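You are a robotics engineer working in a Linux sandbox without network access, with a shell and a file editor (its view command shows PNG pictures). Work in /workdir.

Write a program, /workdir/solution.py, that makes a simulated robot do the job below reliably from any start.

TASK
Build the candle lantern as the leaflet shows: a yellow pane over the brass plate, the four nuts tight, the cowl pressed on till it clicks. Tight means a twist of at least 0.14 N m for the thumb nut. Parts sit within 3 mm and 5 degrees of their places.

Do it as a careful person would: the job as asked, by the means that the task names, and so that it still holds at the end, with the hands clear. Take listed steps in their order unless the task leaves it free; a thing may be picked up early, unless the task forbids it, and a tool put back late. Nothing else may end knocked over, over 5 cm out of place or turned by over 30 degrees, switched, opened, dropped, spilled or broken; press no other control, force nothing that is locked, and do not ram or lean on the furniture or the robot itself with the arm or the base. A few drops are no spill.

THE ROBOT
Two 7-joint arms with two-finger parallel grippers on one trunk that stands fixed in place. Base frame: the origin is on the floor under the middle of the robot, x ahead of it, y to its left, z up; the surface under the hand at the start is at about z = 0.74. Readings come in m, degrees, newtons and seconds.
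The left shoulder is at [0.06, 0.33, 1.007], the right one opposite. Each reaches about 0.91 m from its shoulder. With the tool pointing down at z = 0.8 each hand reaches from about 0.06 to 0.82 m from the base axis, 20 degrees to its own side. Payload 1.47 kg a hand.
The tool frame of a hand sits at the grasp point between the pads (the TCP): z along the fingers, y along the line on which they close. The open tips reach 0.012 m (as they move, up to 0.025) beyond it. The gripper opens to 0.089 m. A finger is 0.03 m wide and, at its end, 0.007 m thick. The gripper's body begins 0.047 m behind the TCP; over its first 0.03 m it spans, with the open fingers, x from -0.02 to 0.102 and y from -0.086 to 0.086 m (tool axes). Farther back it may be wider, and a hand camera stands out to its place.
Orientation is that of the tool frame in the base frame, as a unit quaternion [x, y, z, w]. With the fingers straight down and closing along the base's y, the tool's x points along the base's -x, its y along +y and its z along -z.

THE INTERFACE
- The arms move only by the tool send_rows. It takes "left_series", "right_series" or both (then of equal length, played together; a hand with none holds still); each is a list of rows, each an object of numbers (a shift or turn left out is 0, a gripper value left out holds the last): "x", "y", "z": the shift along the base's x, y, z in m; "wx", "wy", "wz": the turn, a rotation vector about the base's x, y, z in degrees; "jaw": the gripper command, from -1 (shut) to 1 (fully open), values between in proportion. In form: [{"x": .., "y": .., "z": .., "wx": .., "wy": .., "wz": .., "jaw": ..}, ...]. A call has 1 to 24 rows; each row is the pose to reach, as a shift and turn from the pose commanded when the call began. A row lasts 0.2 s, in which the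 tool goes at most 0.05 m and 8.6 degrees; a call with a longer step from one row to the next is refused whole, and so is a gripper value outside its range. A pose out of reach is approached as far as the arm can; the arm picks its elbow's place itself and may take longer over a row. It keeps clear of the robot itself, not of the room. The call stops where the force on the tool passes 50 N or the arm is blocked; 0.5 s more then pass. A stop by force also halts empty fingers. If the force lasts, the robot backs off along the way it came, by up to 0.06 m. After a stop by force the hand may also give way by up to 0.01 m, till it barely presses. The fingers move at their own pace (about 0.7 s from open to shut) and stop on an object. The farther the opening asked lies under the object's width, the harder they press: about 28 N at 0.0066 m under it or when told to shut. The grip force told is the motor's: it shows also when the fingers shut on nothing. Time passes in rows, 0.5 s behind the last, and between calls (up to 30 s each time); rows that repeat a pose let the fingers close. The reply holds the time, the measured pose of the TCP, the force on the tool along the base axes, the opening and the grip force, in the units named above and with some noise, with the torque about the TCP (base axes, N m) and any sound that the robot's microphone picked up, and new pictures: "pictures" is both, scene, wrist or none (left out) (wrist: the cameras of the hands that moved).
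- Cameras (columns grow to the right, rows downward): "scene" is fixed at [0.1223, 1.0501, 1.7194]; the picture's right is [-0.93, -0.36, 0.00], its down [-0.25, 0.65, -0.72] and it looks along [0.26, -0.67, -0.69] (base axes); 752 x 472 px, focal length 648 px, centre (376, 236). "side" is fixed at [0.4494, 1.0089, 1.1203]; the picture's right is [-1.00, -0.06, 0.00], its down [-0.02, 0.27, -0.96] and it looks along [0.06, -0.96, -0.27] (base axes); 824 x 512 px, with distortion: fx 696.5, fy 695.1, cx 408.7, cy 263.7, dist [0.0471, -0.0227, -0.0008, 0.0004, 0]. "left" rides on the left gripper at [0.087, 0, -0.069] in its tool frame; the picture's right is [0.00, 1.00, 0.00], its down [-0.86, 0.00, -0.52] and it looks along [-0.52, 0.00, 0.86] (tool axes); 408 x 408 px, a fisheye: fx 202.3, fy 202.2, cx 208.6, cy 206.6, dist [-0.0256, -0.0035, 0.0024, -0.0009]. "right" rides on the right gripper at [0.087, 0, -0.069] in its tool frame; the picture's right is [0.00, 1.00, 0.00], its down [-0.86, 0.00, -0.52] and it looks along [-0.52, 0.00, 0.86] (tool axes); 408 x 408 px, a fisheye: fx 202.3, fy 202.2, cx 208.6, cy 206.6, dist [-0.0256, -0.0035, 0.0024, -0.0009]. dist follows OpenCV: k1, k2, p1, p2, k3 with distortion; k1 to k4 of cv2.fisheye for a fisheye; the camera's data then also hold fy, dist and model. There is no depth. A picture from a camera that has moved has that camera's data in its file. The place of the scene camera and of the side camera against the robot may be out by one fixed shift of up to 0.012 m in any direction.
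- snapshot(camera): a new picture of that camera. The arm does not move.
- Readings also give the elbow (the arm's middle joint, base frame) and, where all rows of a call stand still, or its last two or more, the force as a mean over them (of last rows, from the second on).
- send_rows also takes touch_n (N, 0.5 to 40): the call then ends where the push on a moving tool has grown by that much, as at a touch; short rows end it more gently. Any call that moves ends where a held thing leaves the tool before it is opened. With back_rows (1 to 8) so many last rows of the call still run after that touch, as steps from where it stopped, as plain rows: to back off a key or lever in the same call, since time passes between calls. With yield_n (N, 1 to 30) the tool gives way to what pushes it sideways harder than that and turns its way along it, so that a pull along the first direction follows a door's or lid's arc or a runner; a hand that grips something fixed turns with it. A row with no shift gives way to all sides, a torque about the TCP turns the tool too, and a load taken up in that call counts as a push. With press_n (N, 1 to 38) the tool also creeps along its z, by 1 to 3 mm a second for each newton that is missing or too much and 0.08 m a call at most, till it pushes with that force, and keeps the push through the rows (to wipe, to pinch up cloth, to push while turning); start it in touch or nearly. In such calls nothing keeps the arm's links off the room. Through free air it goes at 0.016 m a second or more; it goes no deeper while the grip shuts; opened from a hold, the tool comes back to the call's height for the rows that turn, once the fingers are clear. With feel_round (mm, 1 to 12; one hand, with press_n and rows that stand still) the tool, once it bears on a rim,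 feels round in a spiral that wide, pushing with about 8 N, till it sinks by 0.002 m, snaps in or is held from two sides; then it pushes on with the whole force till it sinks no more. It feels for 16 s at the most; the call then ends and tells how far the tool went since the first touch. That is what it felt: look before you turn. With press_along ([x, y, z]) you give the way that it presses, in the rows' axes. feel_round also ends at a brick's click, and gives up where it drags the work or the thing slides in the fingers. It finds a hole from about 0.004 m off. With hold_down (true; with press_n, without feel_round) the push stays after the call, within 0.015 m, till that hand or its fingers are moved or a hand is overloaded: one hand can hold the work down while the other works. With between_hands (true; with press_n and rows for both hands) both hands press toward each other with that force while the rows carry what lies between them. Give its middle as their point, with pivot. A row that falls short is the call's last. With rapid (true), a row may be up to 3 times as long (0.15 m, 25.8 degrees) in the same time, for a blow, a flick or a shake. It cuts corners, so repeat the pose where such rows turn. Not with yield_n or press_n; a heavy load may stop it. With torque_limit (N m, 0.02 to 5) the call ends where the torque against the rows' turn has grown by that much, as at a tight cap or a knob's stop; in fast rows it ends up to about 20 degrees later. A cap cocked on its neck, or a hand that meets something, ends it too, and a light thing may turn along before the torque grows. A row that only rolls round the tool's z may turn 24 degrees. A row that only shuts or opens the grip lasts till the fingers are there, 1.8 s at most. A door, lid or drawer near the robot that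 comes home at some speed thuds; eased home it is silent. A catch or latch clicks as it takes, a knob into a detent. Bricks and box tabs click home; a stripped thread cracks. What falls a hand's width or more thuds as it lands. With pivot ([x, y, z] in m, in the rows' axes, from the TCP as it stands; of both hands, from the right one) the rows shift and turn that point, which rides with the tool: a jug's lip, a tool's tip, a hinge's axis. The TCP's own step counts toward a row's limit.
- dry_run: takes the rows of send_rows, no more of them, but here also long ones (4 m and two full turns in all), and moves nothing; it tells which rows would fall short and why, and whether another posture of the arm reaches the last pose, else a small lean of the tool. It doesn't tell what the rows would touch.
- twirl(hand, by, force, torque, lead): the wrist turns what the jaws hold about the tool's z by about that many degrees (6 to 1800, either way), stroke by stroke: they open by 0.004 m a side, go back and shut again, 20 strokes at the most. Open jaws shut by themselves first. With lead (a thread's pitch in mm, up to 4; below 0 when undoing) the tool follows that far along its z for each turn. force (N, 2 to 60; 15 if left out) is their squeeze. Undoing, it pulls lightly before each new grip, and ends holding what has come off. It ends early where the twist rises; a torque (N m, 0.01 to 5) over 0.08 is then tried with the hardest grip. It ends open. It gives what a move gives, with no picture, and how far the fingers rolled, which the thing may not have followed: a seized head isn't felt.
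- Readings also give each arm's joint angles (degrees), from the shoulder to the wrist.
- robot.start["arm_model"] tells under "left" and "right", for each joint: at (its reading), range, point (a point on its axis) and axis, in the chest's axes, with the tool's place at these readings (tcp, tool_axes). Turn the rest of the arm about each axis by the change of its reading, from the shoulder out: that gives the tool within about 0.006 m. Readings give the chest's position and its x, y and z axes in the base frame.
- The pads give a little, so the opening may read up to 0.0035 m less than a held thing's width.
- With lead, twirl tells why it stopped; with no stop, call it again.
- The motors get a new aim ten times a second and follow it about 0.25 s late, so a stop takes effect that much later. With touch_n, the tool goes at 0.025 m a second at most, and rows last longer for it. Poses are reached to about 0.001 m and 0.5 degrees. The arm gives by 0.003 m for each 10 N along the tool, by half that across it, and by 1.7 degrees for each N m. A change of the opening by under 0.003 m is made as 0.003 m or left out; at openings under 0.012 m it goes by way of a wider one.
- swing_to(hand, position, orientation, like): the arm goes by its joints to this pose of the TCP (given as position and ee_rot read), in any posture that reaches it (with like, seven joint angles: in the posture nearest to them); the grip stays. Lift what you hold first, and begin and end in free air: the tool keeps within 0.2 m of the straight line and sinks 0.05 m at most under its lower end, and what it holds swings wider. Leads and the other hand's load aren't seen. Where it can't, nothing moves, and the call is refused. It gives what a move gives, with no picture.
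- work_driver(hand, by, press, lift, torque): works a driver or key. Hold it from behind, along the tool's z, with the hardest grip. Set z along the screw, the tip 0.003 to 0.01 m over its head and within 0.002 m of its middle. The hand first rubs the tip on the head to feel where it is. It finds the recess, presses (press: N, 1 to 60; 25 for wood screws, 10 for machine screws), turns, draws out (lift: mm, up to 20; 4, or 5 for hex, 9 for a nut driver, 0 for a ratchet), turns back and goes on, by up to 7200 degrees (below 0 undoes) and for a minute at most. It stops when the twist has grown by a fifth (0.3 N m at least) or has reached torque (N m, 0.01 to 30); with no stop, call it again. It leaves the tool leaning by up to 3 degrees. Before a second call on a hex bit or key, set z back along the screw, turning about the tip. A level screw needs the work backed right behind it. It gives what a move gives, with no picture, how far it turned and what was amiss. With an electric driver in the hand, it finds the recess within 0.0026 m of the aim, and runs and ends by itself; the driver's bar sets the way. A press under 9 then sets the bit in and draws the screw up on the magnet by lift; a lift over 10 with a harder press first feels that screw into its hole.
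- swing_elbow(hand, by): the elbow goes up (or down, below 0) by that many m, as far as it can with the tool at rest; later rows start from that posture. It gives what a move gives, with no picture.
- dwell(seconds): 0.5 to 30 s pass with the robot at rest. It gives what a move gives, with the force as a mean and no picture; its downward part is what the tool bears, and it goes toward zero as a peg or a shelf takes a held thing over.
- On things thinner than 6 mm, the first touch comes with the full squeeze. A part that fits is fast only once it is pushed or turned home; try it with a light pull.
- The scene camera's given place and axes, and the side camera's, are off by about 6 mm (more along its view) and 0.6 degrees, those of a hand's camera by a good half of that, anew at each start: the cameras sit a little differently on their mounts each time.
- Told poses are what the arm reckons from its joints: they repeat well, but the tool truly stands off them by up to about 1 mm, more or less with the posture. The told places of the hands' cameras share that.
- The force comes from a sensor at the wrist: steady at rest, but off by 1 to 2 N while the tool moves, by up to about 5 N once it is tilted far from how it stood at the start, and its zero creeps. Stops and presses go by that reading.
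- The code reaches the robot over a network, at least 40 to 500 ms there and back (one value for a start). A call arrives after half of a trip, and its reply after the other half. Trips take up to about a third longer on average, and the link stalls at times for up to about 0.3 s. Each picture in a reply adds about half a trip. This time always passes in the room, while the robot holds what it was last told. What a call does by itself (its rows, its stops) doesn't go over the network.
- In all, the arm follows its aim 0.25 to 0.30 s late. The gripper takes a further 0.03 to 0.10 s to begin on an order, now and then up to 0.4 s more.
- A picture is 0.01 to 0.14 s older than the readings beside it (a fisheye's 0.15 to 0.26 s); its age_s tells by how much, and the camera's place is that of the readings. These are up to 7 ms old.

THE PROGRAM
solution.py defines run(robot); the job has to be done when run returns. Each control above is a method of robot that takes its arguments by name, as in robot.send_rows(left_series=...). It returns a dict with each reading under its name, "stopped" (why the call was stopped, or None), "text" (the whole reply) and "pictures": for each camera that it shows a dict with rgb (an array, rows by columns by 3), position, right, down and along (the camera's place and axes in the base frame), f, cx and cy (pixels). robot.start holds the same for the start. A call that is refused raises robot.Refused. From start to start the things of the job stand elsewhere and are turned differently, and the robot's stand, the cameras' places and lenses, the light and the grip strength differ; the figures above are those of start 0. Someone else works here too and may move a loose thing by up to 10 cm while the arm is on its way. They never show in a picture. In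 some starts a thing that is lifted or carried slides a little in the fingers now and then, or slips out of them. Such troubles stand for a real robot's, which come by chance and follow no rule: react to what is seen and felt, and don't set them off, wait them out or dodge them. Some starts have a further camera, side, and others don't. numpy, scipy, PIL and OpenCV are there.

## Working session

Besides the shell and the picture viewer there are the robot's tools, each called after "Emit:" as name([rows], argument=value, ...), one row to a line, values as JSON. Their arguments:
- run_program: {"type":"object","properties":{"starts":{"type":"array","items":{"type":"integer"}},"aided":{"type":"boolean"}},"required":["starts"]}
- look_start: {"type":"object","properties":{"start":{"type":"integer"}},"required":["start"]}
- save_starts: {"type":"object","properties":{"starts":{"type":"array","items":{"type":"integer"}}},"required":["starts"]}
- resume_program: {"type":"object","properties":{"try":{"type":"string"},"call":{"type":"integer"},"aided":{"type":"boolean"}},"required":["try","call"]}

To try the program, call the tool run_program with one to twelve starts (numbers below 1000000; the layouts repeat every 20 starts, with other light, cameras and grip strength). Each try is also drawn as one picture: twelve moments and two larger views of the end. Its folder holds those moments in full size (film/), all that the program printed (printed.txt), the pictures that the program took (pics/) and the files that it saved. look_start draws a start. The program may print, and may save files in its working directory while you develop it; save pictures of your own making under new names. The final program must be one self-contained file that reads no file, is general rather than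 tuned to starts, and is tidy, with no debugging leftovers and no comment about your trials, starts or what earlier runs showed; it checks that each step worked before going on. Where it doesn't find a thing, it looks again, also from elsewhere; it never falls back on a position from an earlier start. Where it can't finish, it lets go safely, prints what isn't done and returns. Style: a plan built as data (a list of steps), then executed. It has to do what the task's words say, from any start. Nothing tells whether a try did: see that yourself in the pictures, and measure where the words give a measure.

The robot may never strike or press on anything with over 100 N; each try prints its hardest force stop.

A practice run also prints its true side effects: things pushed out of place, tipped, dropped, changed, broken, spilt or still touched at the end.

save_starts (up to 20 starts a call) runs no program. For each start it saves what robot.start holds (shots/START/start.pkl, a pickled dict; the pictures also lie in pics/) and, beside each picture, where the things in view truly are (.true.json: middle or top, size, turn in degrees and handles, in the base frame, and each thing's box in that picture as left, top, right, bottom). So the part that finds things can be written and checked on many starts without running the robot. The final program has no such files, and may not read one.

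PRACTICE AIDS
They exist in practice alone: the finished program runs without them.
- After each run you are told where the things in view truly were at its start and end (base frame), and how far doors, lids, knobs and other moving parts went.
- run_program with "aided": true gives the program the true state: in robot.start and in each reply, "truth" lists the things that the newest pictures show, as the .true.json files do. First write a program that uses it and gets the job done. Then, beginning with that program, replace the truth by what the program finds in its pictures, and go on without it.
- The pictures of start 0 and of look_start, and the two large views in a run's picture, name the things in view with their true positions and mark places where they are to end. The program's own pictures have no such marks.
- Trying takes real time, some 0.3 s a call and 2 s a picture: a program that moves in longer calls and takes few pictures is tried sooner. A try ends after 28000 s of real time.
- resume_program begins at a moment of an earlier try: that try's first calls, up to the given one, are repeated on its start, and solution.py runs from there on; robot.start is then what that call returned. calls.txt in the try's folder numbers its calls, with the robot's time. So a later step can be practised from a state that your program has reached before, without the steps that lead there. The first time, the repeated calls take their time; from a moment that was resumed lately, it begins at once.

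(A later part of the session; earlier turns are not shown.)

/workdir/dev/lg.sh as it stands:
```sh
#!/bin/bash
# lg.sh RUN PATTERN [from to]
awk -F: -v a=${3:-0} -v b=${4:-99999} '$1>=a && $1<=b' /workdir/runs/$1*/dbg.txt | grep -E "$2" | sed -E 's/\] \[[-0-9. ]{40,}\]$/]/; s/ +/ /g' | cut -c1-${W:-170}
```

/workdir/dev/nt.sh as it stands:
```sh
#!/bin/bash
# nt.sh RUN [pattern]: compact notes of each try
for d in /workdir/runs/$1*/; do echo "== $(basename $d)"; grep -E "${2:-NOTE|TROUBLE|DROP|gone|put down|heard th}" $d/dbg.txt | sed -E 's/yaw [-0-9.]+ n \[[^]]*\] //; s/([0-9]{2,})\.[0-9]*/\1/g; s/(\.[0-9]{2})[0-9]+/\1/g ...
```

```bash
cd /workdir; sed -n 331,600p src/h_builder.py
```

```text
        part.expect((0.6 * MM, 0.4 * MM, 2 * MM if slid else 0.6 * MM), (0.12, 0.6 if slid else 0.25, 0.35), inverse(part.value))
        fit([(view, [part])], (), others, (2.5, 1.5, 1.0))
        view.load = [(part.shape, part.place(view))]
        dbg("held", "SLID" if slid else "", round(slides[best] * 1000), (part.value - part.grasp)[:3, 3] * 1000, part)

    def entrance(self, seat, place):
        """Where the place is, going by the tops of the one or two parts that take the new one."""
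        hosts = sorted((part for part in self.lantern() if part.kind is seat.host), key=lambda part: apart(part.seat, place))[:2]
        back = inverse(self.base.value)
        tops = [apply(back @ host.value, (0, 0, host.kind.height)) for host in hosts]
        feet = [host.seat[:3, 3] for host in hosts]
        if len(hosts) == 1:
            twist = yaw_of(back @ hosts[0].value @ inverse(hosts[0].seat))
        else:
            twist = math.degrees(np.cross(unit(feet[1] - feet[0]), unit(tops[1] - tops[0]))[2])
        return self.base.value @ pose(*np.mean(tops, 0)[:2], 0, twist) @ pose(*-np.mean(feet, 0)[:2]) @ place

    def aim(self, hand, seat, place):
        """Bring the held part close over its place; returns the tool's pose with it seated."""
        part, views = hand.held, []
        hover = seat.entry + 6 * MM - place[2, 3]
        for _ in range(5):
            views = views[-1:] + [hand.look()]
            self.sight_held(views[-1], part)
            if not self.sight_lantern(views):
                self.seek_lantern()
                self.travel(hand, self.base.value @ place @ inverse(part.value))
                views = []
                continue
            goal = self.entrance(seat, place) @ inverse(views[-1].slack.value @ part.value)
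            shift, rotation = difference(goal, hand.tool)
            dbg("error", shift * 1000, rotation)
            if -shift[2] < hover + 0.02 and np.linalg.norm(shift[:2]) < 3 * MM:
                return goal
            hand.move(at_height(goal, max(hand.aim[2, 3], goal[2, 3] + hover)))
            hand.lower([(goal[2, 3] + hover, 0.01)], TOUCH)
        raise Trouble(f"the {part.kind.name} cannot be lined up")

    def insert(self, hand, seat, place):
        """Lower the held part into its place. Where it meets an edge, it is set down beside that, or feels its way."""
        part = hand.held
        self.travel(hand, self.base.value @ place @ inverse(part.value))
        corners, rim = part.shape.corners(), seat.entry - place[2, 3] - seat.proud
        edge = -math.inf        # the greatest height at which the hand has been stopped

        def sunk():
            """Whether the part is in, allowing for a slide in the fingers that the camera has not shown."""
            short = hand.tool[2, 3] - seated - seat.proud
            dbg("lowered, short", short * 1000, hand.force, hand.torque, bool(hand.stopped))
            return short < np.clip(0.45 * rim, 1.6 * MM, 0.03) or edge - hand.tool[2, 3] > max(rim - 1.5 * MM, 2 * MM)

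        for attempt in range(2 if part.kind in PANES else 4):
            goal = self.aim(hand, seat, place)
            foot = apply(part.value, corners[corners[:, 2] < corners[:, 2].min() + 0.1 * MM])
            seated, slid = goal[2, 3], max(0.0, (part.value - part.grasp)[2, 3])
            entry = seated + seat.entry - place[2, 3]
            legs = [(entry + 1.5 * MM, 2 * MM), (entry - 4.5 * MM, 0.7 * MM), (seated + 5 * MM, 0.01), (seated - slid - 4 * MM, 1.5 * MM)]
            feels = part.kind in (POST, HOOD) or attempt > 1
            for x, y, yaw in (PANE_HOPS if part.kind in PANES else ROUND_HOPS)[:2 if feels else None]:
                hand.settle(at_height(goal @ pose(x * MM, y * MM, 0, yaw), max(entry, edge) + 5 * MM), foot)
                hand.lower(legs, 3.0)
                edge = max(edge, hand.tool[2, 3])
                if feels and not sunk():
                    hand.feel(3 * MM)
                    hand.lower(legs[2:], 3.0)
                if sunk() and (part.kind is not POST or self.find_pocket(hand, seated)):
                    return
                hand.move(at_height(hand.aim, max(entry, edge) + 5 * MM), 0.007)
        raise Trouble(f"the {part.kind.name} does not go in")

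    def find_pocket(self, hand, seated):
        """Work a post that is down its rod into the square pocket; seated is the hand's height to be expected then."""
        if abs(hand.tool[2, 3] - seated) < 0.7 * MM or hand.feel(1.5 * MM) > 2 * MM:
            return True
        above, plate = shifted(hand.aim, z=5 * MM), None
        for twist in (12.0, 0.0, 2.0, -2.0):        # turned askew, it tells the height of the plate
            hand.move(at_height(hand.aim, above[2, 3]), 0.007)
            hand.move(above @ pose(yaw=twist))
            hand.lower([(above[2, 3] - 12 * MM, MM)], 3.0)
            dbg("lowered, pocket", (hand.tool[2, 3] - seated) * 1000)
            if plate is None:
                plate = hand.tool[2, 3]
            elif plate - hand.tool[2, 3] > 2 * MM or hand.feel(1.5 * MM) > 2 * MM:
                return True
        return False

    def press(self, hand, part, force):
        """Push down on the part, listening for its click."""
        hand.heard = ""
        hand.lower([(hand.tool[2, 3] - 16 * MM, MM)], force)
        part.fast = "snap" in hand.heard
        dbg("pressed", part.fast, hand.tool[:3, 3] * 1000, hand.force, say(hand.reply))
        for _ in range(6):
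            if hand.force[2] > 4.0:
                hand.send([shifted(hand.aim, z=hand.force[2] * 0.3 * MM)] * 2)

    def confirm(self, hand, part):
        """Look whether the part sits in its place; if that is not plain at once, from all sides."""
        views = [self.look_beside(hand, hand.aim, 0.04)]
        if not self.sight_lantern(views):
            self.seek_lantern()
        share = cover(views, part, self.scene(part))
        dbg("confirm", part, round(share, 2), offset_from(self.base.value @ part.seat, part.value) * S6)
        if part.support > 0.55 and part.support + share > 0.8:
            return
        views = self.look_around(part.middle)
        self.sight_lantern(views)
        part.expect(3 * MM, 4)
        self.refine(views, [part])
        off = offset_from(self.base.value @ part.seat, part.value)
        dbg("NOTE confirm", part, off * S6)
        if part.support < 0.4 or np.linalg.norm(off[:3]) > 2.8 * MM or np.degrees(np.linalg.norm(off[3:])) > 4:
            raise Lost(f"the {part.kind.name} is not in its place", part)

    def choose(self, seat):
        """A part for the seat and a way to it; the part is first set down nearer if no hand reaches both."""
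        for _ in range(3):
            parts, places = self.loose(seat.kind), [self.base.value @ place for place in seat.places()]
            if not parts:
                raise Lost(f"no {seat.kind.name} is to be found")
            way, part = min(((self.ways(part, places), part) for part in parts), key=lambda pair: pair[0].cost)
            if way.hand:
                return way, part
            part = min(parts, key=lambda part: apart(part.value, self.base.value))
            self.relay(part, lambda place: self.ways(Part(seat.kind, place), places).cost < 6, range(0, 360, 45))
        raise Trouble(f"no hand can bring the {seat.kind.name} to its place")

    def install(self, seat):
        if self.occupant(seat):
            return
        way, part = self.choose(seat)
        place = seat.places()[way.index]
        dbg("STEP", seat.kind.name, "-", "-", way.hand.name, way.cost)
        self.pick(way, part)
        self.insert(way.hand, seat, place)
        if seat.push:
            self.press(way.hand, part, seat.push)
        self.release(way.hand)
        part.seat = shifted(place, z=0.0 if part.fast else seat.proud)
        part.value = self.base.value @ part.seat
        self.confirm(way.hand, part)

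    def go_to(self, part):
        """The way to grip a part on the lantern."""
        way = self.ways(part, [part.value])
        if not way.hand:
            raise Trouble(f"no hand reaches the {part.kind.name}")
        return way

    def tighten(self, seat):
        """Turn the nut down, stroke by stroke, until the twist says that it is tight."""
        nut = self.occupant(seat)
        way = self.go_to(nut)
        hand, idle = way.hand, []
        self.reach_for(hand, nut, way.grip)
        centre, before, turned = shifted(hand.aim, z=-nut.seat[2, 3]), self.base.value, 0.0

        def regrip():
            """Go back by eighths of a turn, which brings the pads onto flats again."""
            hand.open(NUT.width + 10 * MM)
            hand.twist(-45 * ((STROKE - hand.wrist) // 45), 23)
            idle.append(hand.torque[2])
            hand.move(downward(*centre[:2, 3], centre[2, 3] + max(nut.seat[2, 3], seat.place[2, 3] + 2 * MM), yaw_of(hand.tool)))
            idle.append(hand.torque[2])
            self.grasp(hand, nut, way.grip)

        for _ in range(16):
            regrip()
            start = hand.wrist
            if not nut.fast:
                hand.twist(start + STROKE, 12.6, press_n=HOLD, torque_limit=0.1)
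            turned += start - hand.wrist
            nut.seat = at_height(nut.seat, max(seat.place[2, 3], nut.seat[2, 3] - PITCH * (start - hand.wrist) / 360))
            if hand.stopped or nut.fast:
                regrip()
                nut.fast = self.draw_up(hand, np.mean(idle[-6:]))
                if nut.fast:
                    break
        hand.open(NUT.width + 10 * MM)
        if not nut.fast:
            raise Trouble("the nut does not get tight")
        nut.seat = at_height(nut.seat, seat.place[2, 3])
        self.confirm(hand, nut)
        dbg("NOTE nut", nut.fast, round(turned), offset_from(before, self.base.value)[[0, 1, 5]] * S6[[0, 1, 5]])

    def draw_up(self, hand, idle):
        """Turn on in small steps until a little after the twist, read at rest, is that of a tight nut."""
        twists, gaps = [], []
        for _ in range(30):
            hand.send([hand.aim @ pose(yaw=angle) for angle in (1, 2, 3, 3)], press_n=HOLD)
            twists.append(hand.torque[2] - idle)
            gaps.append(hand.gap)
            if len(twists) > 4 and np.mean(twists[-5:-2]) > TWIST:
                dbg("drawn", " ".join(f"{t * 100:.0f}/{g * 1000 - 20:.1f}" for t, g in zip(twists, gaps)))
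                return True
        dbg("drawn NOT", " ".join(f"{t * 100:.0f}/{g * 1000 - 20:.1f}" for t, g in zip(twists, gaps)))
        return False

    def click(self, seat):
        """If the cowl has not clicked in the fingers, push it home with the fingertips on its dome."""
        cowl = self.occupant(seat)
        if cowl.fast:
            return
        way = self.go_to(cowl)
        hand = way.hand
        self.travel(hand, cowl.value @ way.grip.place, jaw=-1.0)
        self.sight([hand.look()], cowl, 2 * MM)
        goal = at_height(cowl.value @ way.grip.place, cowl.top + tip_reach(0.0))
        self.travel(hand, goal)
        hand.lower([(goal[2, 3] + 8 * MM, 0.01), (goal[2, 3] - 0.012, MM)], TOUCH)
        self.press(hand, cowl, 35)
        if not cowl.fast:
            raise Trouble("the cowl does not click")
        cowl.seat = seat.place
        self.confirm(hand, cowl)

    def bring_base(self):
        """See that the hand that serves the racks reaches all over the base."""
        rack = np.mean([part.middle for part in self.loose(POST, *PANES)], 0)
        hand = min(self.hands, key=lambda hand: math.dist(hand.shoulder, rack))

        def suits(place, limit=EASY_REACH):
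            return all(hand.stretch(downward(*apply(place, (x, y, 0))[:2], self.travel_height(0.08), 0)) < limit for x, y in CORNERS)

        for _ in range(3):
            if BASE in self.missing():
                raise Lost("the base is not to be found")
            base = next(part for part in self.parts if part.kind is BASE)
            if suits(base.value, FULL_REACH - 5 * MM) and not base.astray:
                self.base, base.seat = base, np.eye(4)
                return self.find_plate(base.views)
            self.relay(base, suits, (0,))
        raise Trouble("the base does not stay within reach")

    # Getting over a trouble

    def recover(self, trouble):
        """Free the hands, and find out afresh what has changed."""
        lost = isinstance(trouble, Lost)
        if lost and trouble.part in self.parts and not any(hand.held is trouble.part for hand in self.hands):
            self.parts.remove(trouble.part)
        for hand in self.hands:
            self.rise(hand)
            if hand.held:
                self.set_aside(hand)
        if lost:
            self.seek(trouble.spot)

    def carry_out(self, step):
        """Do the step, and after a trouble put things in order and try again."""
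        trouble = None
        for _ in range(8):
            try:
                if trouble:
                    self.recover(trouble)
                self.tidy()
                return step.action(self, *step.arguments)
            except Trouble as new:
                dbg("TROUBLE", type(new).__name__, new)
                print("trouble:", new)
                trouble = new
        raise trouble
```

```bash
cd /workdir; for s in 78 79 81; do W=90 dev/nt.sh 023_start$s | cut -c1-4500; done
```

```text
== 023_start78
111: thud, thud|112: DROP made post 0.36 0.23 0.97|112: TROUBLE Lost made drop of post|123: hunt post 449 172 757 0.88/64 tilt 87 0.73 1.5 0.97|133: hunt post 451 173 755 0.93/136 tilt 85 0.79 3.2 0.98|169: thud|170: DROP made post 0.35 0.14 0.97|170: TROUBLE Lost made drop of post|179: hunt post 357 176 761 1.00/18 tilt 88 0.72 1.4 0.95|189: hunt post 406 85 760 0.85/39 tilt 84 0.66 3.2 0.96|189: TROUBLE Trouble the post cannot be brought within reach|189: TROUBLE Trouble the post cannot be brought within reach|189: TROUBLE Trouble the post cannot be brought within reach|189: TROUBLE Trouble the post cannot be brought within reach|189: TROUBLE Trouble the post cannot be brought within reach|189: TROUBLE Trouble the post cannot be brought within reach|189: TROUBLE Trouble the post cannot be brought within reach|
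== 023_start79
151: thud|152: thud|152: DROP made post 0.32 0.15 0.97|152: TROUBLE Lost made drop of post|162: hunt post 356 97 760 0.92/13 tilt 88 0.76 1.2 0.96|172: hunt post 316 -7.65 752 0.80/45 tilt 74 0.7 2.9 0.95|172: retrieve post 316 -7.65 752 0.80/45 21 right 135 41|177: TROUBLE Lost the post is not where it was|190: hunt post 397 0.86 755 0.89/35 tilt 81 0.75 1.6 0.95|200: hunt post 394 -7.32 753 0.73/33 tilt 80 0.6 3.3 0.95|214: thud|214: DROP post 0 0.31 0.08 0.97|214: TROUBLE Lost the post slipped out of the fingers|224: hunt post 346 133 766 0.95/165 tilt 90 0.88 4.8 0.92|234: hunt post 345 132 766 0.88/212 tilt 90 0.83 9.7 0.95|234: retrieve post 381 50 766 0.88/212 13 left 135 45|253: put down, short 0.49|295: TROUBLE Trouble the post cannot be brought within reach|295: TROUBLE Trouble the post cannot be brought within reach|295: TROUBLE Trouble the post cannot be brought within reach|295: TROUBLE Trouble the post cannot be brought within reach|295: TROUBLE Trouble the post cannot be brought within reach|295: TROUBLE Trouble the post cannot be brought within reach|295: TROUBLE Trouble the post cannot be brought within reach|295: TROUBLE Trouble the post cannot be brought within reach|
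== 023_start81
43: put down, short 1.96|139: thud|140: DROP made post 0.52 0.2 0.97|140: TROUBLE Lost made drop of post|151: hunt post 575 203 751 0.71/293 tilt 82 0.63 11 0.89|164: hunt post 574 203 751 0.68/531 tilt 83 0.6 25 0.91|164: drag post 574 203 751 0.68/531 left 31 115 0. 0|168: dragged -0.1 -1.1 1.9 31 115 -27|182: hunt post 572 205 751 0.81/334 tilt 83 0.73 12 0.88|192: hunt post 573 206 751 0.66/645 tilt 83 0.59 25 0.91|192: drag post 573 206 751 0.66/645 left 31 115 0. 0|196: dragged -2.1 -2.6 6.7 31 115 -28|207: hunt post 571 208 750 0.75/477 tilt 82 0.67 11 0.87|217: hunt post 571 209 752 0.61/672 tilt 84 0.54 26 0.91|217: drag post 571 209 752 0.61/672 left 31 115 0. 0|221: dragged -1.9 -4.3 7.8 32 113 -28|232: hunt post 513 285 749 0.77/363 tilt 90 0.73 12 0.91|242: hunt post 513 285 749 0.61/639 tilt 90 0.55 28 0.95|242: retrieve post 578 223 749 0.61/639 30 left 90 1|247: TROUBLE Lost the post is not where it was|262: hunt post 513 285 750 0.74/345 tilt 90 0.71 13 0.90|272: hunt post 578 223 749 0.66/571 tilt 90 0.63 28 0.94|272: drag post 578 223 749 0.66/571 left 20 77 0. 0|276: dragged 0.1 -0.2 -0.4 21 77 -3.63|287: hunt post 581 257 749 0.87/360 tilt 90 0.8 14 0.90|297: hunt post 581 257 749 0.78/598 tilt 90 0.74 28 0.93|297: retrieve post 524 327 749 0.78/598 7.93 left odd 90 0|315: over post 0.03 0.1 0.1 0.7 False|327: put down, short -0.47|405: DROP made post 0.55 0.19 0.97|405: TROUBLE Lost made drop of post|414: hunt post 573 166 750 0.80/364 tilt 90 0.73 12 0.91|424: hunt post 573 167 749 0.76/607 tilt 90 0.72 28 0.91|424: retrieve post 573 167 749 0.76/607 14 left 135 45|440: put down, short -0.19|516: thud|517: DROP made Y 0.59 0.19 0.97|517: TROUBLE Lost made drop of Y|529: hunt Y 545 192 755 0.96/512 tilt 69 0.86 19 0.97|539: hunt Y 545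 192 755 0.88/833 tilt 69 0.79 42 0.94|539: drag Y 545 192 755 0.88/833 left -15 57 0. 0|543: dragged -0.6 -0.4 0.6 -15 58 -10|553: hunt Y 546 193 755 0.97/449 tilt 69 0.87 20 0.92|563: hunt Y 546 193 755 0.85/788 tilt 70 0.76 43 0.94|563: drag Y 546 193 755 0.85/788 left -15 57 0. 0|567: dragged -0.7 -0.8 0.7 -16 58 -10|577: hunt Y 546 193 755 0.96/450 tilt 69 0.86 19 0.92|587: hunt Y 546 193 755 0.89/784 tilt 70 0.79 42 0.94|587: drag Y 546 193 755 0.89/784 left -15 57 0. 0|591: dragged -0.6 -0.5 0.7 -15 58 -9.61|604: hunt Y 546 193 755 0.96/449 tilt 69 0.85 20 0.91|614: hunt Y 546 194 755 0.87/784 tilt 70 0.78 43 0.94|614: drag Y 546 194 755 0.87/784 left -15 57 0. 0|618: dragged -0.6 -0.7 0.6 -16 58 -9.48|628: hunt Y 546 194 755 0.96/448 tilt 70 0.86 20 0.91|638: hunt Y 546 194 755 0.89/784 tilt 70 0.8 42 0.94|638: drag Y 546 194 755 0.89/784 left -15 57 0. 0|642: dragged -0.8 -1. 1.3 -15 58 -9.46|652: hunt Y 546 194 755 0.96/453 tilt 69 0.86 19 0.91|662: hunt Y 546 195 755 0.86/786 tilt 70 0.77 42 0.94|662: drag Y 546 195 755 0.86/786 left -15 57 0. 0|666: dragged -0.7 -1.2 1.3 -16 58 -10|679: hunt Y 547 195 755 0.97/452 tilt 69 0.87 19 0.90|689: hunt Y 546 195 755 0.92/780 tilt 70 0.82 42 0.94|689: drag Y 546 195 755 0.92/780 left -15 57 0. 0|693: dragged -1. -1.1 1.5 -15 58 -9.53|703: hunt Y 547 195 755 0.97/457 tilt 70 0.87 20 0.91|713: hunt Y 547 196 755 0.88/783 tilt 71 0.79 43 0.94|713: drag Y 547 196 755 0.88/783 left -15 57 0. 0|717: dragged -1.2 -1.3 1.9 -14 57 -9.23|727: hunt Y 547 195 755 0.96/456 tilt 70 0.86 19 0.90|737: hunt Y 547 196 755 0.89/799 tilt 70 0.8 43 0.94|737: drag Y 547 196 755 0.89/799 left -15 57 0. 0|741: dragged -1.2 -1.2 1.7 -15 58 -9.44|754: hunt Y 547 196 755 0.94/458 tilt 70 0.85 19 0.90|764: hunt Y 547 196 755 0.86/782 tilt 70 0.78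 42 0.94|764: retrieve Y 547 196 755 0.86/782 24 right odd 90 30|787: over Y 0.67 -0.4 0.1 2.8 False|797: put down, short -0.21|799: steadied 6 -0.2 -0.5 0.1|855: thud|856: DROP made T 0.61 0.19 0.97|856: TROUBLE Lost made drop of T|866: hunt T 597 210 767 0.93/415 tilt 58 0.83 19 0.96|876: hunt T 596 210 766 0.90/719 tilt 58 0.81 42 0.97|876: drag T 596 210 766 0.90/719 left -77 20 0. 0|880: dragged -0.2 -0.3 0.1 -77 20 -35|891: hunt T 597 209 767 0.96/403 tilt 57 0.86 18 0.93|901: hunt T 597 210 766 0.87/707 tilt 58 0.78 41 0.95|901: drag T 597 210 766 0.87/707 left -77 20 0. 0|905: dragged -0.2 -0.6 0.2 -77 20 -37|919: hunt T 597 210 767 0.97/402 tilt 57 0.87 18 0.93|929: hunt T 597 210 766 0.90/707 tilt 57 0.81 41 0.95|929: drag T 597 210 766 0.90/707 left -77 20 0. 0|933: dragged -0.4 -0.5 0.3 -77 20 -36|944: hunt T 597 210 767 0.97/404 tilt 57 0.87 18 0.93|954: hunt T 597 210 766 0.90/705 tilt
```

```bash
cd /workdir; ls runs/023_start78*/ runs/023_start78*/film; cat runs/023_start78*/printed.txt | tail -15; cat dev/x4.py; cat dev/sum.py | head -40; ls runs | tail -30 | tr '\n' ' '; du -sh runs; df -h /workdir | tail -1
```

```text
runs/023_start78/:
calls.txt
dbg.txt
film
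film.png
log.pkl
pics
printed.txt
solution.py
states.pkl

runs/023_start78/film:
00_0s.png
01_20s.png
02_45s.png
03_77s.png
04_99s.png
05_120s.png
06_155s.png
07_196s.png
08_231s.png
09_290s.png
10_365s.png
11_426s.png
trouble: made drop of post
trouble: made drop of post
trouble: the post cannot be brought within reach
trouble: the post cannot be brought within reach
trouble: the post cannot be brought within reach
trouble: the post cannot be brought within reach
trouble: the post cannot be brought within reach
trouble: the post cannot be brought within reach
trouble: the post cannot be brought within reach
Stopped, as the post cannot be brought within reach. Not done: post 3 over its rod
SLID 0 hops 6 calls 191 real 1120 cpu 312

_rng=None
def rng_of(robot):
    global _rng
    if _rng is None: _rng=np.random.default_rng(int(abs(robot.start['left_position'][0])*1e5)+int(abs(robot.start['right_position'][1])*1e4)+int(np.asarray(robot.start['pictures']['scene']['rgb']).sum())%1000)
    return _rng
def _drop(b,hand,seat,place,tilt=0.7):
    rng,part=rng_of(b.robot),hand.held
    b.park(b.other(hand))
    goal=at_height(b.base.value@place@inverse(part.value),hand.aim[2,3])
    if seat.kind in (NUT,HOOD,COWL,DISH,CANDLE) and rng.random()<tilt:
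        hand.send(hand.line(hand.aim,shifted(hand.aim,z=0.03)@turn([0,-rng.uniform(35,60),0]),0.04)); goal=compose(hand.aim[:3,:3],goal[:3,3]+[0,0,0.03])
    path=hand.line(hand.aim,goal,0.04)[:20]; n=int(rng.integers(0,max(1,len(path)*2//3)))
    rows=[dict(zip(("x","y","z","wx","wy","wz"),np.concatenate(difference(g,hand.aim)).tolist())) for g in path[:n+2]]
    for r in rows[n:]: r['jaw']=jaw_for(part.kind.width+0.02)
    hand.held=None
    hand.read(b.robot.send_rows(**{hand.name+'_series':rows+rows[-1:]*2}))
    hand.move(unleaned(hand.tool))
    dbg('DROP made',part.kind.name,hand.tool[:3,3])
    raise Lost(f"made drop of {part.kind.name}",part,hand.tool[:3,3])

_insert=Builder.insert; _seen=set()
def _ins(b,hand,seat,place):
    if id(seat) not in _seen:
        _seen.add(id(seat))
        if rng_of(b.robot).random()<0.3: _drop(b,hand,seat,place,0.4)
    _insert(b,hand,seat,place)
Builder.insert=_ins
"""sum.py RUN [from to]: short account of a run"""
import sys,glob,re
a,b=(int(sys.argv[2]),int(sys.argv[3])) if len(sys.argv)>2 else (0,99999)
for d in sorted(glob.glob(f'/workdir/runs/{sys.argv[1]}*/')):
    out=['\n=== '+d.split('/')[-2]]
    for l in open(d+'dbg.txt'):
        if ': ' not in l: continue
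        n,t=l.rstrip().split(': ',1)
        if not n.isdigit() or not a<=int(n)<=b: continue
        t=re.sub(' +',' ',t)
        if t.startswith('lowered'): out.append(f" {float(t.split()[2]):.1f}")
        elif t.startswith('STEP'): w=t.split(); out.append(f"\n{n} {' '.join(w[1:4])} {w[-2][0]} {float(w[-1]):.1f}:")
        elif t.startswith('held SLID'): out.append(f" <slid {t.split()[2]}>")
        elif re.match('TROUBLE|DROP|twirl|heard|RELAY|gone|LANTERN LOST|pressed|put down|NOTE',t): out.append(f" {{{n} {t[:150]}}}")
    print(''.join(out))
018_start64 019_start0 020_start60 020_start62 020_start63 020_start65 020_start66 020_start67 020_start68 020_start69 021_start70 021_start72 021_start73 021_start75 021_start76 021_start77 022_start70 022_start73 022_start75 022_start77 023_start78 023_start79 023_start80 023_start81 023_start82 023_start83 023_start84 023_start85 023_start86 023_start87 6.0G	runs
/dev/vda        252G  7.5G   74G  10% /
```

View /workdir/runs/023_start78/film.png

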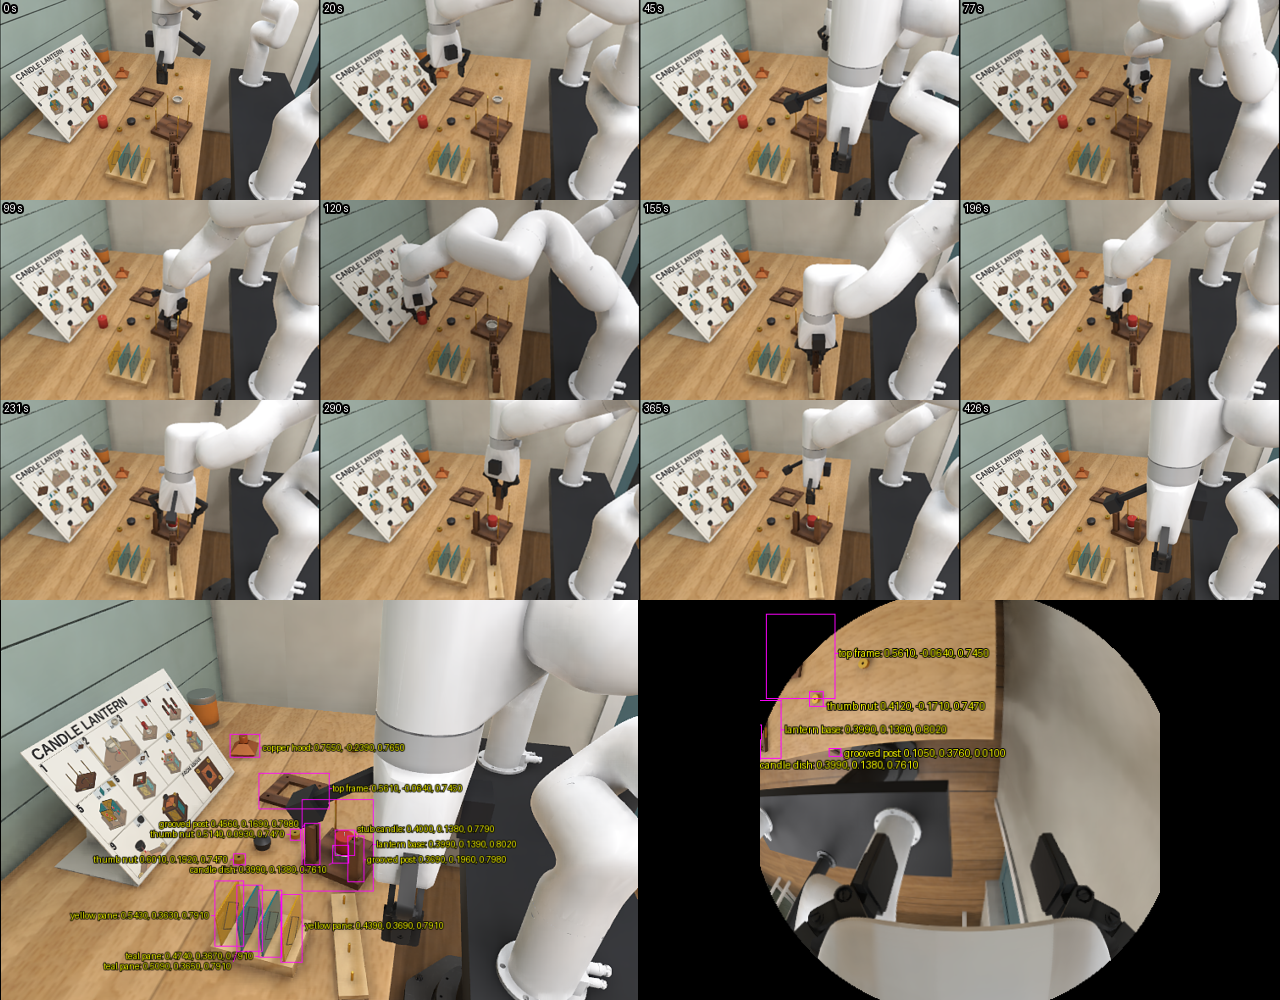

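```bash
cd /workdir; cat dev/show.py; cat dev/eng.py; grep -c . runs/023_start78/dbg.txt; dev/lg.sh 023_start78 'STEP|hunt|gone|recogn' 0 200 | cut -c1-170
```

```text
exec(open('/workdir/dev/eng.py').read())
L=load(sys.argv[1]); box=eval(sys.argv[2]); ids=[int(a) for a in sys.argv[3:]]
ids=[next(j for j in range(i,-1,-1) if isinstance(L[j][2],dict) and L[j][2]['pictures']) for i in ids]
sheet([raw(L,i,box,420) for i in ids],min(3,len(ids)))
import pickle,json,glob,sys,time
def dbg(*a): pass
S6=None
for f in sorted(glob.glob('/workdir/src/*.py')): exec(open(f).read())
S6=np.array([1e3,1e3,1e3,57.3,57.3,57.3])
np.set_printoptions(suppress=True,precision=2,linewidth=200)
def load(run): return pickle.load(open(glob.glob(f'/workdir/runs/{run}*/log.pkl')[0],'rb'))
def logview(L,i,mount,hand=None):
    r=L[i][2]; hand=hand or [h for h in r['pictures'] if h in('left','right')][0]; p=r['pictures'][hand]
    j=i
    while hand+'_position' not in L[j][2]: j-=1
    axes=Rotation.from_matrix(np.c_[p['right'],p['down'],p['along']]).as_matrix()
    return View(p,compose(axes@MOUNT[:3,:3].T,L[j][2][hand+'_position']),mount[hand] if isinstance(mount,dict) else mount,L[j][2][hand+'_finger_gap'])
def raw(L,i,box=None,size=500):
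    r=L[i][2]; im=np.asarray(list(r['pictures'].values())[0]['rgb'])[:,:,::-1]
    if box: im=im[box[1]-box[2]:box[1]+box[2],box[0]-box[2]:box[0]+box[2]]
    im=cv2.resize(im,(size,size),interpolation=cv2.INTER_CUBIC); cv2.putText(im,str(i),(5,20),0,0.6,(255,255,255),2); return im
def draw(view,bodies,others=(),k=3,crop=True,size=None):
    im=cv2.resize(view.rgb[:,:,::-1],None,fx=k,fy=k,interpolation=cv2.INTER_CUBIC).clip(0,255).astype(np.uint8); allp=[]
    for e in edges_of(view,bodies,others):
        px=e.locate()[1]; allp.append(px)
        for p,b in zip(px,e.border):
            q=np.round((p+0.5)*k-0.5).astype(int); cv2.circle(im,(int(q[0]),int(q[1])),0 if k<5 else 1,(0,255,0) if b else (255,255,0),-1)
    if crop and allp:
        a=np.vstack(allp); c=(a.min(0)+a.max(0))/2; r=(a.max(0)-a.min(0)).max()/2+8
        x0,y0=np.maximum((c-r)*k,0).astype(int); im=im[y0:y0+int(2*r*k),x0:x0+int(2*r*k)]
    return cv2.resize(im,(size,size),interpolation=cv2.INTER_CUBIC) if size else im
def sheet(ims,cols,name='a'):
    h=max(i.shape[0] for i in ims); w=max(i.shape[1] for i in ims); rows=-(-len(ims)//cols)
    S=np.zeros((rows*h,cols*w,3),np.uint8)
    for n,i in enumerate(ims): S[n//cols*h:n//cols*h+i.shape[0],n%cols*w:n%cols*w+i.shape[1]]=i
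    cv2.imwrite(f'/workdir/dev/{name}.png',S)
KINDS={k.name:k for k in list(globals().values()) if isinstance(k,Kind)}
def states(run): return pickle.load(open(glob.glob(f'/workdir/runs/{run}*/states.pkl')[0],'rb'))
def _fmt(a):
    if isinstance(a,Body):
        return f"[{getattr(getattr(a,'kind',None),'name','')} {(a.value[:3,3]*1000).round(2)} yaw {yaw_of(a.value):.2f} n {(a.value[:2,2]*57.3).round(2)} sup {a.support:.2f}/{a.count}]"
    if isinstance(a,float): return f"{a:.4g}"
    return str(a)
def show(*a): print(" ".join(_fmt(x) for x in a))
TN={'lantern base':'base','candle dish':'dish','stub candle':'candle','grooved post':'post','yellow pane':'yellow pane','teal pane':'teal pane','top frame':'frame','copper hood':'hood','thumb nut':'nut'}
def truth(start):
    out={}
    for f in glob.glob(f'/workdir/shots/{start%20}/pics/*.true.json'):
        for t in json.load(open(f))['things']:
            if t['name'] in TN: out[(t['name'],*t['centre'])]=(KINDS[TN[t['name']]],pose(*t['centre'][:2],t['foot_top_z'][0],t['yaw']))
    return list(out.values())
def survey_views(d):
    L=pickle.load(open(d+'/log.pkl','rb')); M={h:Unknown(MOUNT,4*MM,0.4) for h in('left','right')}
    return [logview(L,i,M) for i in range(1,len(L)) if L[i][0]=='snapshot'],M
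SURVEYS=sorted(glob.glob('/workdir/runs/013_*')+glob.glob('/workdir/runs/006_*'))
def startof(d): return int(d.split('start')[-1])
127
27: recognise base 0.75
27: recognise frame 0.86
27: recognise hood 0.79
27: recognise candle 0.87
27: recognise post 0.76 0.67 0.68 0.67
27: recognise teal pane 0.39 0.36 0.10x 0.31x 0.15x 0.01x 0.00x 0.00x
27: recognise yellow pane 0.44 0.33 0.33x 0.41x 0.13x 0.26x 0.09x 0.14x
27: recognise dish 0.41 0.05x 0.19x 0.28x 0.15x 0.06x 0.10x 0.03x
27: recognise cowl 0.66
27: recognise nut 0.68 0.61 0.58 0.59
27: STEP dish - - left 2.864
55: STEP candle - - left 2.415
77: STEP post - - left 1.602
100: STEP post - - left 1.236
123: NOTE hunt [post [449.81 172.03 757.51] yaw -17.53 n [-55.16 15.27] sup 0.88/64] tilt 87 0.73 1.5 0.9734
133: NOTE hunt [post [451.64 173.37 755.91] yaw -17.52 n [-55.27 14.15] sup 0.93/136] tilt 85 0.79 3.2 0.9898
133: STEP post - - left 2.041
157: STEP post - - left 1.229
179: NOTE hunt [post [357.68 176.31 761.9 ] yaw 166.85 n [ 55.93 -12.23] sup 1.00/18] tilt 88 0.72 1.4 0.9549
189: NOTE hunt [post [406.95 85.77 760.33] yaw -120.27 n [22.85 52.24] sup 0.85/39] tilt 84 0.66 3.2 0.9614
```

```bash
cd /workdir; W=90 dev/nt.sh 023_start81 'retrieve|TROUBLE|DROP|gone|put down|heard th|drag |NOTE over|NOTE confirm' | cut -c1900-6000; for s in 82 83 85 87; do W=90 dev/nt.sh 023_start$s 'retrieve|TROUBLE|DROP|gone|put down|drag |NOTE over|NOTE confirm|unwound' | cut -c1-2600; done
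```

```text
/716 left -31 115 0. 0|1124: gone T 678 218 748 0.14/422|1144: retrieve T 659 227 813 0.81/1011 14 left odd 90 33|1158: thud|1158: DROP T 0.04 0.43 -0.08 0.98|1158: TROUBLE Lost the T slipped out of the fingers|1159: thud|1193: retrieve T 659 254 748 0.60/265 1.24 left 180 5|1209: put down, short 0.44|1276: TROUBLE Lost no T is to be found|1298: TROUBLE Lost no T is to be found|1340: retrieve T 571 134 753 0.83/115 2.09 left 180 6|1353: put down, short 1.12|1401: TROUBLE Lost the frame is not where it was|1490: confirm nut 526 113 857 0.80/174 -0.27 0.33 -0.23 0.06 0.33 -0.01|1757: OOR right 0.78 -0.16 0.92|1767: OOR right 0.79 -0.24 0.92|1778: OOR right 0.77 -0.17 0.92|1788: OOR right 0.78 -0.24 0.92|1799: OOR right 0.76 -0.18 0.92|1809: OOR right 0.77 -0.23 0.92|1819: OOR right 0.76 -0.18 0.92|1829: OOR right 0.78 -0.17 0.92|
== 023_start82
162: DROP made post 0.35 0.36 0.97|162: TROUBLE Lost made drop of post|184: retrieve post 226 394 748 0.73/532 10 left odd 90 11|212: OOR left 0.22 0.39 0.8|213: retrieve post 314 386 765 0.68/195 15 left 75 5|228: put down, short -0.24|241: retrieve post 290 234 749 0.94/386 3.46 right odd 90 0|250: TROUBLE Lost the post is not where it was|272: unwound right 28 15 40 110 -12 59 28 63 10 2. 107 -0. 62 20 0.28 0.14 0.95 None|274: retrieve post 287 84 750 0.92/658 3.45 left odd 90 0|298: over post 0.16 -0.3 0. -0.2 False|310: put down, short -1.15|363: DROP made post 0.46 -0.02 0.97|363: TROUBLE Lost made drop of post|366: unwound left 2. 13 45 110 -11 61 -82 42 8. 2. 108 0. 64 -89 0.43 -0.02 0.96 None|442: DROP made Y 0.45 0.24 0.97|442: TROUBLE Lost made drop of Y|461: drag Y 415 265 758 0.90/871 left -70 121 0. 0|491: drag Y 370 340 754 0.86/920 left -20 77 0. 0|521: retrieve Y 434 426 741 0.81/816 7.02 left odd 90 0|534: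 unwound left 3. 14 46 104 -10 67 138 44 9. 2. 100 -0. 71 131 0.43 -0.04 1. None|540: over Y 0.22 -0.6 0.3 -0.6 False|551: put down, short -0.88|648: DROP made T 0.48 0.26 0.97|648: TROUBLE Lost made drop of T|667: retrieve T 434 233 756 0.92/826 21 left 105 7|681: unwound left 22 -5. -46 128 6. 68 35 -24 -6. -1. 124 9. 74 32 0.42 0.46 0.95 None|684: put down, short 3.64|698: retrieve T 422 456 742 0.86/588 8.06 left odd 90 0|715: over T 0.26 -0.1 -0.2 -0.8 False|726: put down, short -0.90|844: DROP made nut 0.37 0. 0.95|844: TROUBLE Lost made drop of nut|901: confirm nut 421 222 858 0.76/208 -0.64 -0.05 -0.04 -0.62 1.39 -0.01|996: OOR right 0.59 -0.05 0.95|1006: OOR right 0.24 -0.02 0.92|1016: OOR right 0.28 -0.5 1.05|1026: OOR right 0.28 -0.5 1.05|1036: OOR right 0.24 -0.05 0.92|1046: OOR right 0.24 -0.04 0.92|1056: OOR right 0.28 -0.5 1.05|1066: OOR right 0.24 -0.01 0.92|
== 023_start83
36: unwound left 2. 8. 45 119 -6. 56 5. 42 4. 4. 116 -0. 60 1. 0.4 -0.02 0.95 None|64: unwound right -9. -6. 42 131 5. 54 1. 34 -7. 0. 128 0. 59 5. 0.41 -0.09 0.95 None|163: DROP made post 0.55 0.11 0.97|163: TROUBLE Lost made drop of post|296: DROP made T 0.56 0.12 0.97|296: TROUBLE Lost made drop of T|307: unwound left 60 18 -47 109 16 59 96 18 12 -1. 106 0. 62 106 0.56 0.18 0.95 None|319: drag T 560 202 767 0.94/803 left 77 20 0. 0|343: drag T 632 222 755 0.93/921 left 19 -5.18 0. 0|397: TROUBLE Trouble the T cannot be brought within reach|397: TROUBLE Trouble the T cannot be brought within reach|397: TROUBLE Trouble the T cannot be brought within reach|397: TROUBLE Trouble the T cannot be brought within reach|397: TROUBLE Trouble the T cannot be brought within reach|397: TROUBLE Trouble the T cannot be brought within reach|397: TROUBLE Trouble the T cannot be brought within reach|397: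 TROUBLE Trouble the T cannot be brought within reach|
== 023_start85
48: DROP made dish 0.42 0.05 0.95|48: TROUBLE Lost made drop of dish|67: drag dish 386 135 762 0.90/316 left 2.07 -7.73 0. 0|93: retrieve dish 389 127 761 0.89/357 23 left 15 2|95: TROUBLE Lost the dish is not where it was|115: retrieve dish 389 127 761 0.90/328 25 right 15 1|120: unwound right -2. -15 41 131 11 60 34 40 -12 2. 128 0. 64 42 0.36 -0.06 0.98 None|122: TROUBLE Lost the dish is not where it was|138: unwound right 10 16 43 110 -12 59 -131 48 10 2. 108 -0. 62 -140 0.39 0.07 0.95 None|146: retrieve dish 388 127 761 0.91/321 25 right 15 1|149: TROUBLE Lost the dish is not where it was|169: retrieve dish 388 127 761 0.93/314 35 left 15 1|176: TROUBLE Lost the dish is not where it was|194: TROUBLE Trouble the dish cannot be brought within reach|194: TROUBLE Trouble the dish cannot be brought within reach|194: TROUBLE Trouble the dish cannot be brought within reach|
== 023_start87
33: unwound left -20 23 43 99 -17 65 27 17 16 -1. 96 0. 68 15 0.59 0.17 0.97 None|93: DROP made post 0.45 0.16 0.97|93: TROUBLE Lost made drop of post|250: DROP made Y 0.5 0.23 0.97|250: TROUBLE Lost made drop of Y|305: DROP made T 0.51 0.23 0.97|305: TROUBLE Lost made drop of T|324: retrieve T 489 222 765 0.79/1094 10 left 135 18|339: put down, short 0.77|348: unwound left 166 -72 -74 120 113 -94 -175 59 -19 -14 142 -5. 56 -56 0.32 0.08 0.93 No|370: unwound left 64 7. -46 111 6. 64 13 22 4. -3. 107 0. 69 17 0.53 0.16 1. None|398: DROP made T 0.5 0.14 0.97|398: TROUBLE Lost made drop of T|419: drag T 408 139 741 0.90/1008 right -41 -154 0. 0|448: retrieve T 367 -13 741 0.89/959 6.61 left odd 90 0|468: over T 0.02 1.8 -0.6 -1.2 False|479: put down, short -0.20|566: DROP made nut 0.32 -0.38 0.92|566: TROUBLE Lost made drop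 of nut|694: DROP made nut 0.55 -0.04 0.93|694: TROUBLE Lost made drop of nut|698: unwound right -5. 20 43 104 -16 61 -68 31 14 1. 101 0. 64 -79 0.52 -0.04 0.95 None|1039: DROP made cowl 0.54 0.08 0.96|1039: TROUBLE Lost made drop of cowl|1077: put down, short -0.17|1220: TROUBLE Trouble the cowl does not go in|1224: put down, short -1.00|1245: DROP cowl 0 0.53 -0.03 0.94|1245: TROUBLE Lost the cowl slipped out of the fingers|1264: retrieve cowl 567 -57 753 0.97/274 7.07 right odd 90 20|1286: over cowl 0.16 -0.3 -0.2 0.4 False|1296: unwound left 8. 20 46 96 -16 70 53 51 14 -4. 92 1. 73 42 0.43 -0.08 1.01 None|1299: put down, short -0.90|
```

```bash
cd /workdir; cat dev/jt.py; python dev/jt.py 023_start82 right 975 1010 3 | cut -c1-170; python dev/jt.py 023_start81 right 1745 1770 3 | cut -c1-170; dev/lg.sh 023_start85 'sight|hunt|retrieve' 60 180 | cut -c1-150;  dev/lg.sh 023_start81 'hunt|retrieve|STEP|confirm|gone' 1150 1400 | cut -c1-150
```

```text
"""jt.py RUN hand from to [step]: joints over calls"""
exec(open('/workdir/dev/eng.py').read())
L=load(sys.argv[1]); h=sys.argv[2]; last=None
for i in range(int(sys.argv[3]),min(len(L),int(sys.argv[4])+1)):
    k,kw,r=L[i]
    if isinstance(r,dict) and h+'_position' in r:
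        J=np.round(r[h+'_joint angles']).astype(int)
        if last is None or np.abs(J-last).max()>(int(sys.argv[5]) if len(sys.argv)>5 else 3) or r['stopped']:
            T=compose(Rotation.from_quat(r[h+'_ee_rot']).as_matrix(),r[h+'_position'])
            print(i,k[:7],(T[:3,3]*100).round().astype(int),f"y{yaw_of(T):.0f} l{lean_of(T):.0f}",J,'el',(np.array(r[h+'_elbow'])*100).round().astype(int),(r['stopped'] or '')[28:60]); last=J
    elif not isinstance(r,dict): print(i,k,r[1][:80])
975 send_ro [ 64 -19  92] y179 l0 [10 27  5 88 -2 65 16] el [ 24 -30 124] 
977 send_ro [ 64 -15  92] y180 l0 [13 29  6 85 -3 66 20] el [ 24 -28 124] 
978 send_ro [ 64 -15  80] y179 l0 [14 38  5 92 -4 50 20] el [ 27 -27 121] 
982 send_ro [ 64 -15  77] y179 l0 [14 41  4 93 -4 46 21] el [ 28 -27 119] 
984 send_ro [ 64 -15  93] y180 l0 [14 29  5 85 -3 67 20] el [ 24 -28 124] 
985 send_ro [ 64 -15  94] y179 l21 [ 14  63   6  23   1 114  18] el [ 33 -26 109] 
986 send_ro [59 -5 95] y180 l21 [ 24  76   8  -2   3 125  29] el [ 33 -20 103] 
1003 send_ro [58 -4 95] y-176 l18 [ 27  76   6  -4   1 125  25] el [ 32 -19 103] 
1745 send_ro [57  3 93] y-43 l1 [ 13  35  30  80 -18  69 -91] el [ 25 -26 122] 
1746 send_ro [54  0 93] y-43 l0 [  9  27  32  92 -16  65 -92] el [ 23 -28 125] 
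1748 send_ro [ 72 -12  92] y-135 l0 [ 13  54  10  44  -8  83 -25] el [ 32 -26 114] 
1749 send_ro [ 74 -13  92] y-144 l0 [ 14  63   8  28  -7  89 -19] el [ 33 -25 110] 
1754 send_ro [ 74 -14  92] y-148 l0 [ 14  65   7  24  -6  91 -15] el [ 34 -25 108] 
1758 send_ro [ 74 -15  92] y-152 l0 [ 14  63   1  27  -1  89 -13] el [ 34 -26 109] 
1761 send_ro [ 75 -17  92] y-159 l1 [13 64  0 25  0 90 -9] el [ 34 -27 109] 
1767 send_ro [ 75 -19  92] y-164 l1 [12 65 -1 24  1 90 -5] el [ 34 -27 108] 
1768 send_ro [ 75 -19  92] y-164 l1 [12 67 -1 20  1 92 -5] el [ 34 -27 107] 
67: NOTE hunt [dish [386.07 135.41 762.82] yaw -3.87 n [-19.4 1.31] sup 0.90/316] tilt 160 0.79 27.9 0
82: NOTE hunt [dish [389.32 127.82 761.91] yaw -2.50 n [-15.99 0.7 ] sup 0.88/242] tilt 164 0.78 15.8 0
93: NOTE hunt [dish [389.28 127.87 761.76] yaw 0.57 n [-16.28 -0.16] sup 0.89/357] tilt 163 0.77 32.9 0
93: NOTE retrieve [dish [389.28 127.87 761.76] yaw 0.57 n [-16.28 -0.16] sup 0.89/357] 23.51 left 15 2
95: sight [dish [389.32 127.44 761.84] yaw 0.57 n [-16.28 -0.17] sup 1.00/71] 0 [ 0.05 -0.43 0.08]
105: NOTE hunt [dish [389.43 127.75 761.98] yaw -3.46 n [-15.67 0.95] sup 0.93/243] tilt 164 0.82 15.8 0
115: NOTE hunt [dish [389.48 127.6 761.83] yaw -1.62 n [-15.78 0.45] sup 0.90/328] tilt 164 0.78 32.8 0
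115: NOTE retrieve [dish [389.48 127.6 761.83] yaw -1.62 n [-15.78 0.45] sup 0.90/328] 25.55 right 15 1
122: sight [dish [389.04 127.49 761.81] yaw -1.62 n [-15.79 0.45] sup 0.90/67] 0 [-0.44 -0.11 -0.02]
133: NOTE hunt [dish [388.9 127.77 762.18] yaw -0.45 n [-15.61 0.12] sup 0.90/242] tilt 164 0.8 15.1 0
146: NOTE hunt [dish [388.98 127.87 761.81] yaw -1.07 n [-15.39 0.29] sup 0.91/321] tilt 164 0.8 31.2 0
146: NOTE retrieve [dish [388.98 127.87 761.81] yaw -1.07 n [-15.39 0.29] sup 0.91/321] 25.95 right 15 1
149: sight [dish [388.71 128.3 761.85] yaw -1.07 n [-15.39 0.29] sup 1.00/49] 0 [-0.27 0.43 0.05]
159: NOTE hunt [dish [388.94 127.78 761.72] yaw -2.99 n [-15.81 0.83] sup 0.91/233] tilt 164 0.8 15.2 0
169: NOTE hunt [dish [388.97 127.77 761.6 ] yaw -2.97 n [-15.8 0.82] sup 0.93/314] tilt 164 0.81 31.5 0
169: NOTE retrieve [dish [388.97 127.77 761.6 ] yaw -2.97 n [-15.8 0.82] sup 0.93/314] 35.22 left 15 1
176: sight [dish [388.78 127.69 761.76] yaw -2.97 n [-15.8 0.82] sup 1.00/47] 0 [-0.2 -0.08 0.16]
1169: NOTE hunt [teal pane [ 185.94 -155.92 740. ] yaw 90.24 n [-0.01 -0. ] sup 0.14/378] tilt 0 0 1 0.01124
1193: NOTE hunt [teal pane [924.27 118.31 740. ] yaw -153.52 n [0. 0.] sup 0.00/0] tilt 0 0 1 0
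1193: NOTE retrieve [teal pane [659.99 254.5 748.11] yaw -105.29 n [ 5.12 -0.07] sup 0.60/265] 1.243 left 180 5
1224: NOTE hunt [teal pane [230.7 -99.21 914.48] yaw -147.39 n [37.04 38.96] sup 0.00/0] tilt 70 0 1 0
1248: NOTE hunt [teal pane [922.5 99.77 739.97] yaw -25.00 n [-0. 0.] sup 0.29/14] tilt 0 0 1 0
1248: STEP teal pane - - left 1.216
1276: confirm [teal pane [570.16 133.17 756.61] yaw -155.07 n [ 0.04 -0.14] sup 0.93/100] 0.4 [ 0.48 -0.25 -0.19 -0.02 0. -0.58]
1298: NOTE hunt [teal pane [927.47 109.78 740. ] yaw -167.39 n [0. 0.] sup 0.00/2] tilt 0 0 1 0
1324: NOTE hunt [teal pane [576.19 135.88 748.01] yaw -154.90 n [-0. -0.] sup 1.00/31] tilt 0 0.64 1 0.9752
1340: NOTE hunt [teal pane [571.78 134.63 753.56] yaw -154.31 n [-4.97 -2.88] sup 0.83/115] tilt 6 0.43 1 0.7913
1340: NOTE retrieve [teal pane [571.78 134.63 753.56] yaw -154.31 n [-4.97 -2.88] sup 0.83/115] 2.096 left 180 6
1366: STEP teal pane - - left 1.206
1392: confirm [teal pane [608.62 50.65 756.25] yaw -154.83 n [ 0.08 -0.09] sup 0.92/99] 0.41 [ 0.04 -0.3 -0.28 -0.01 0. -0.51]
1392: STEP frame - - right 1.306
```

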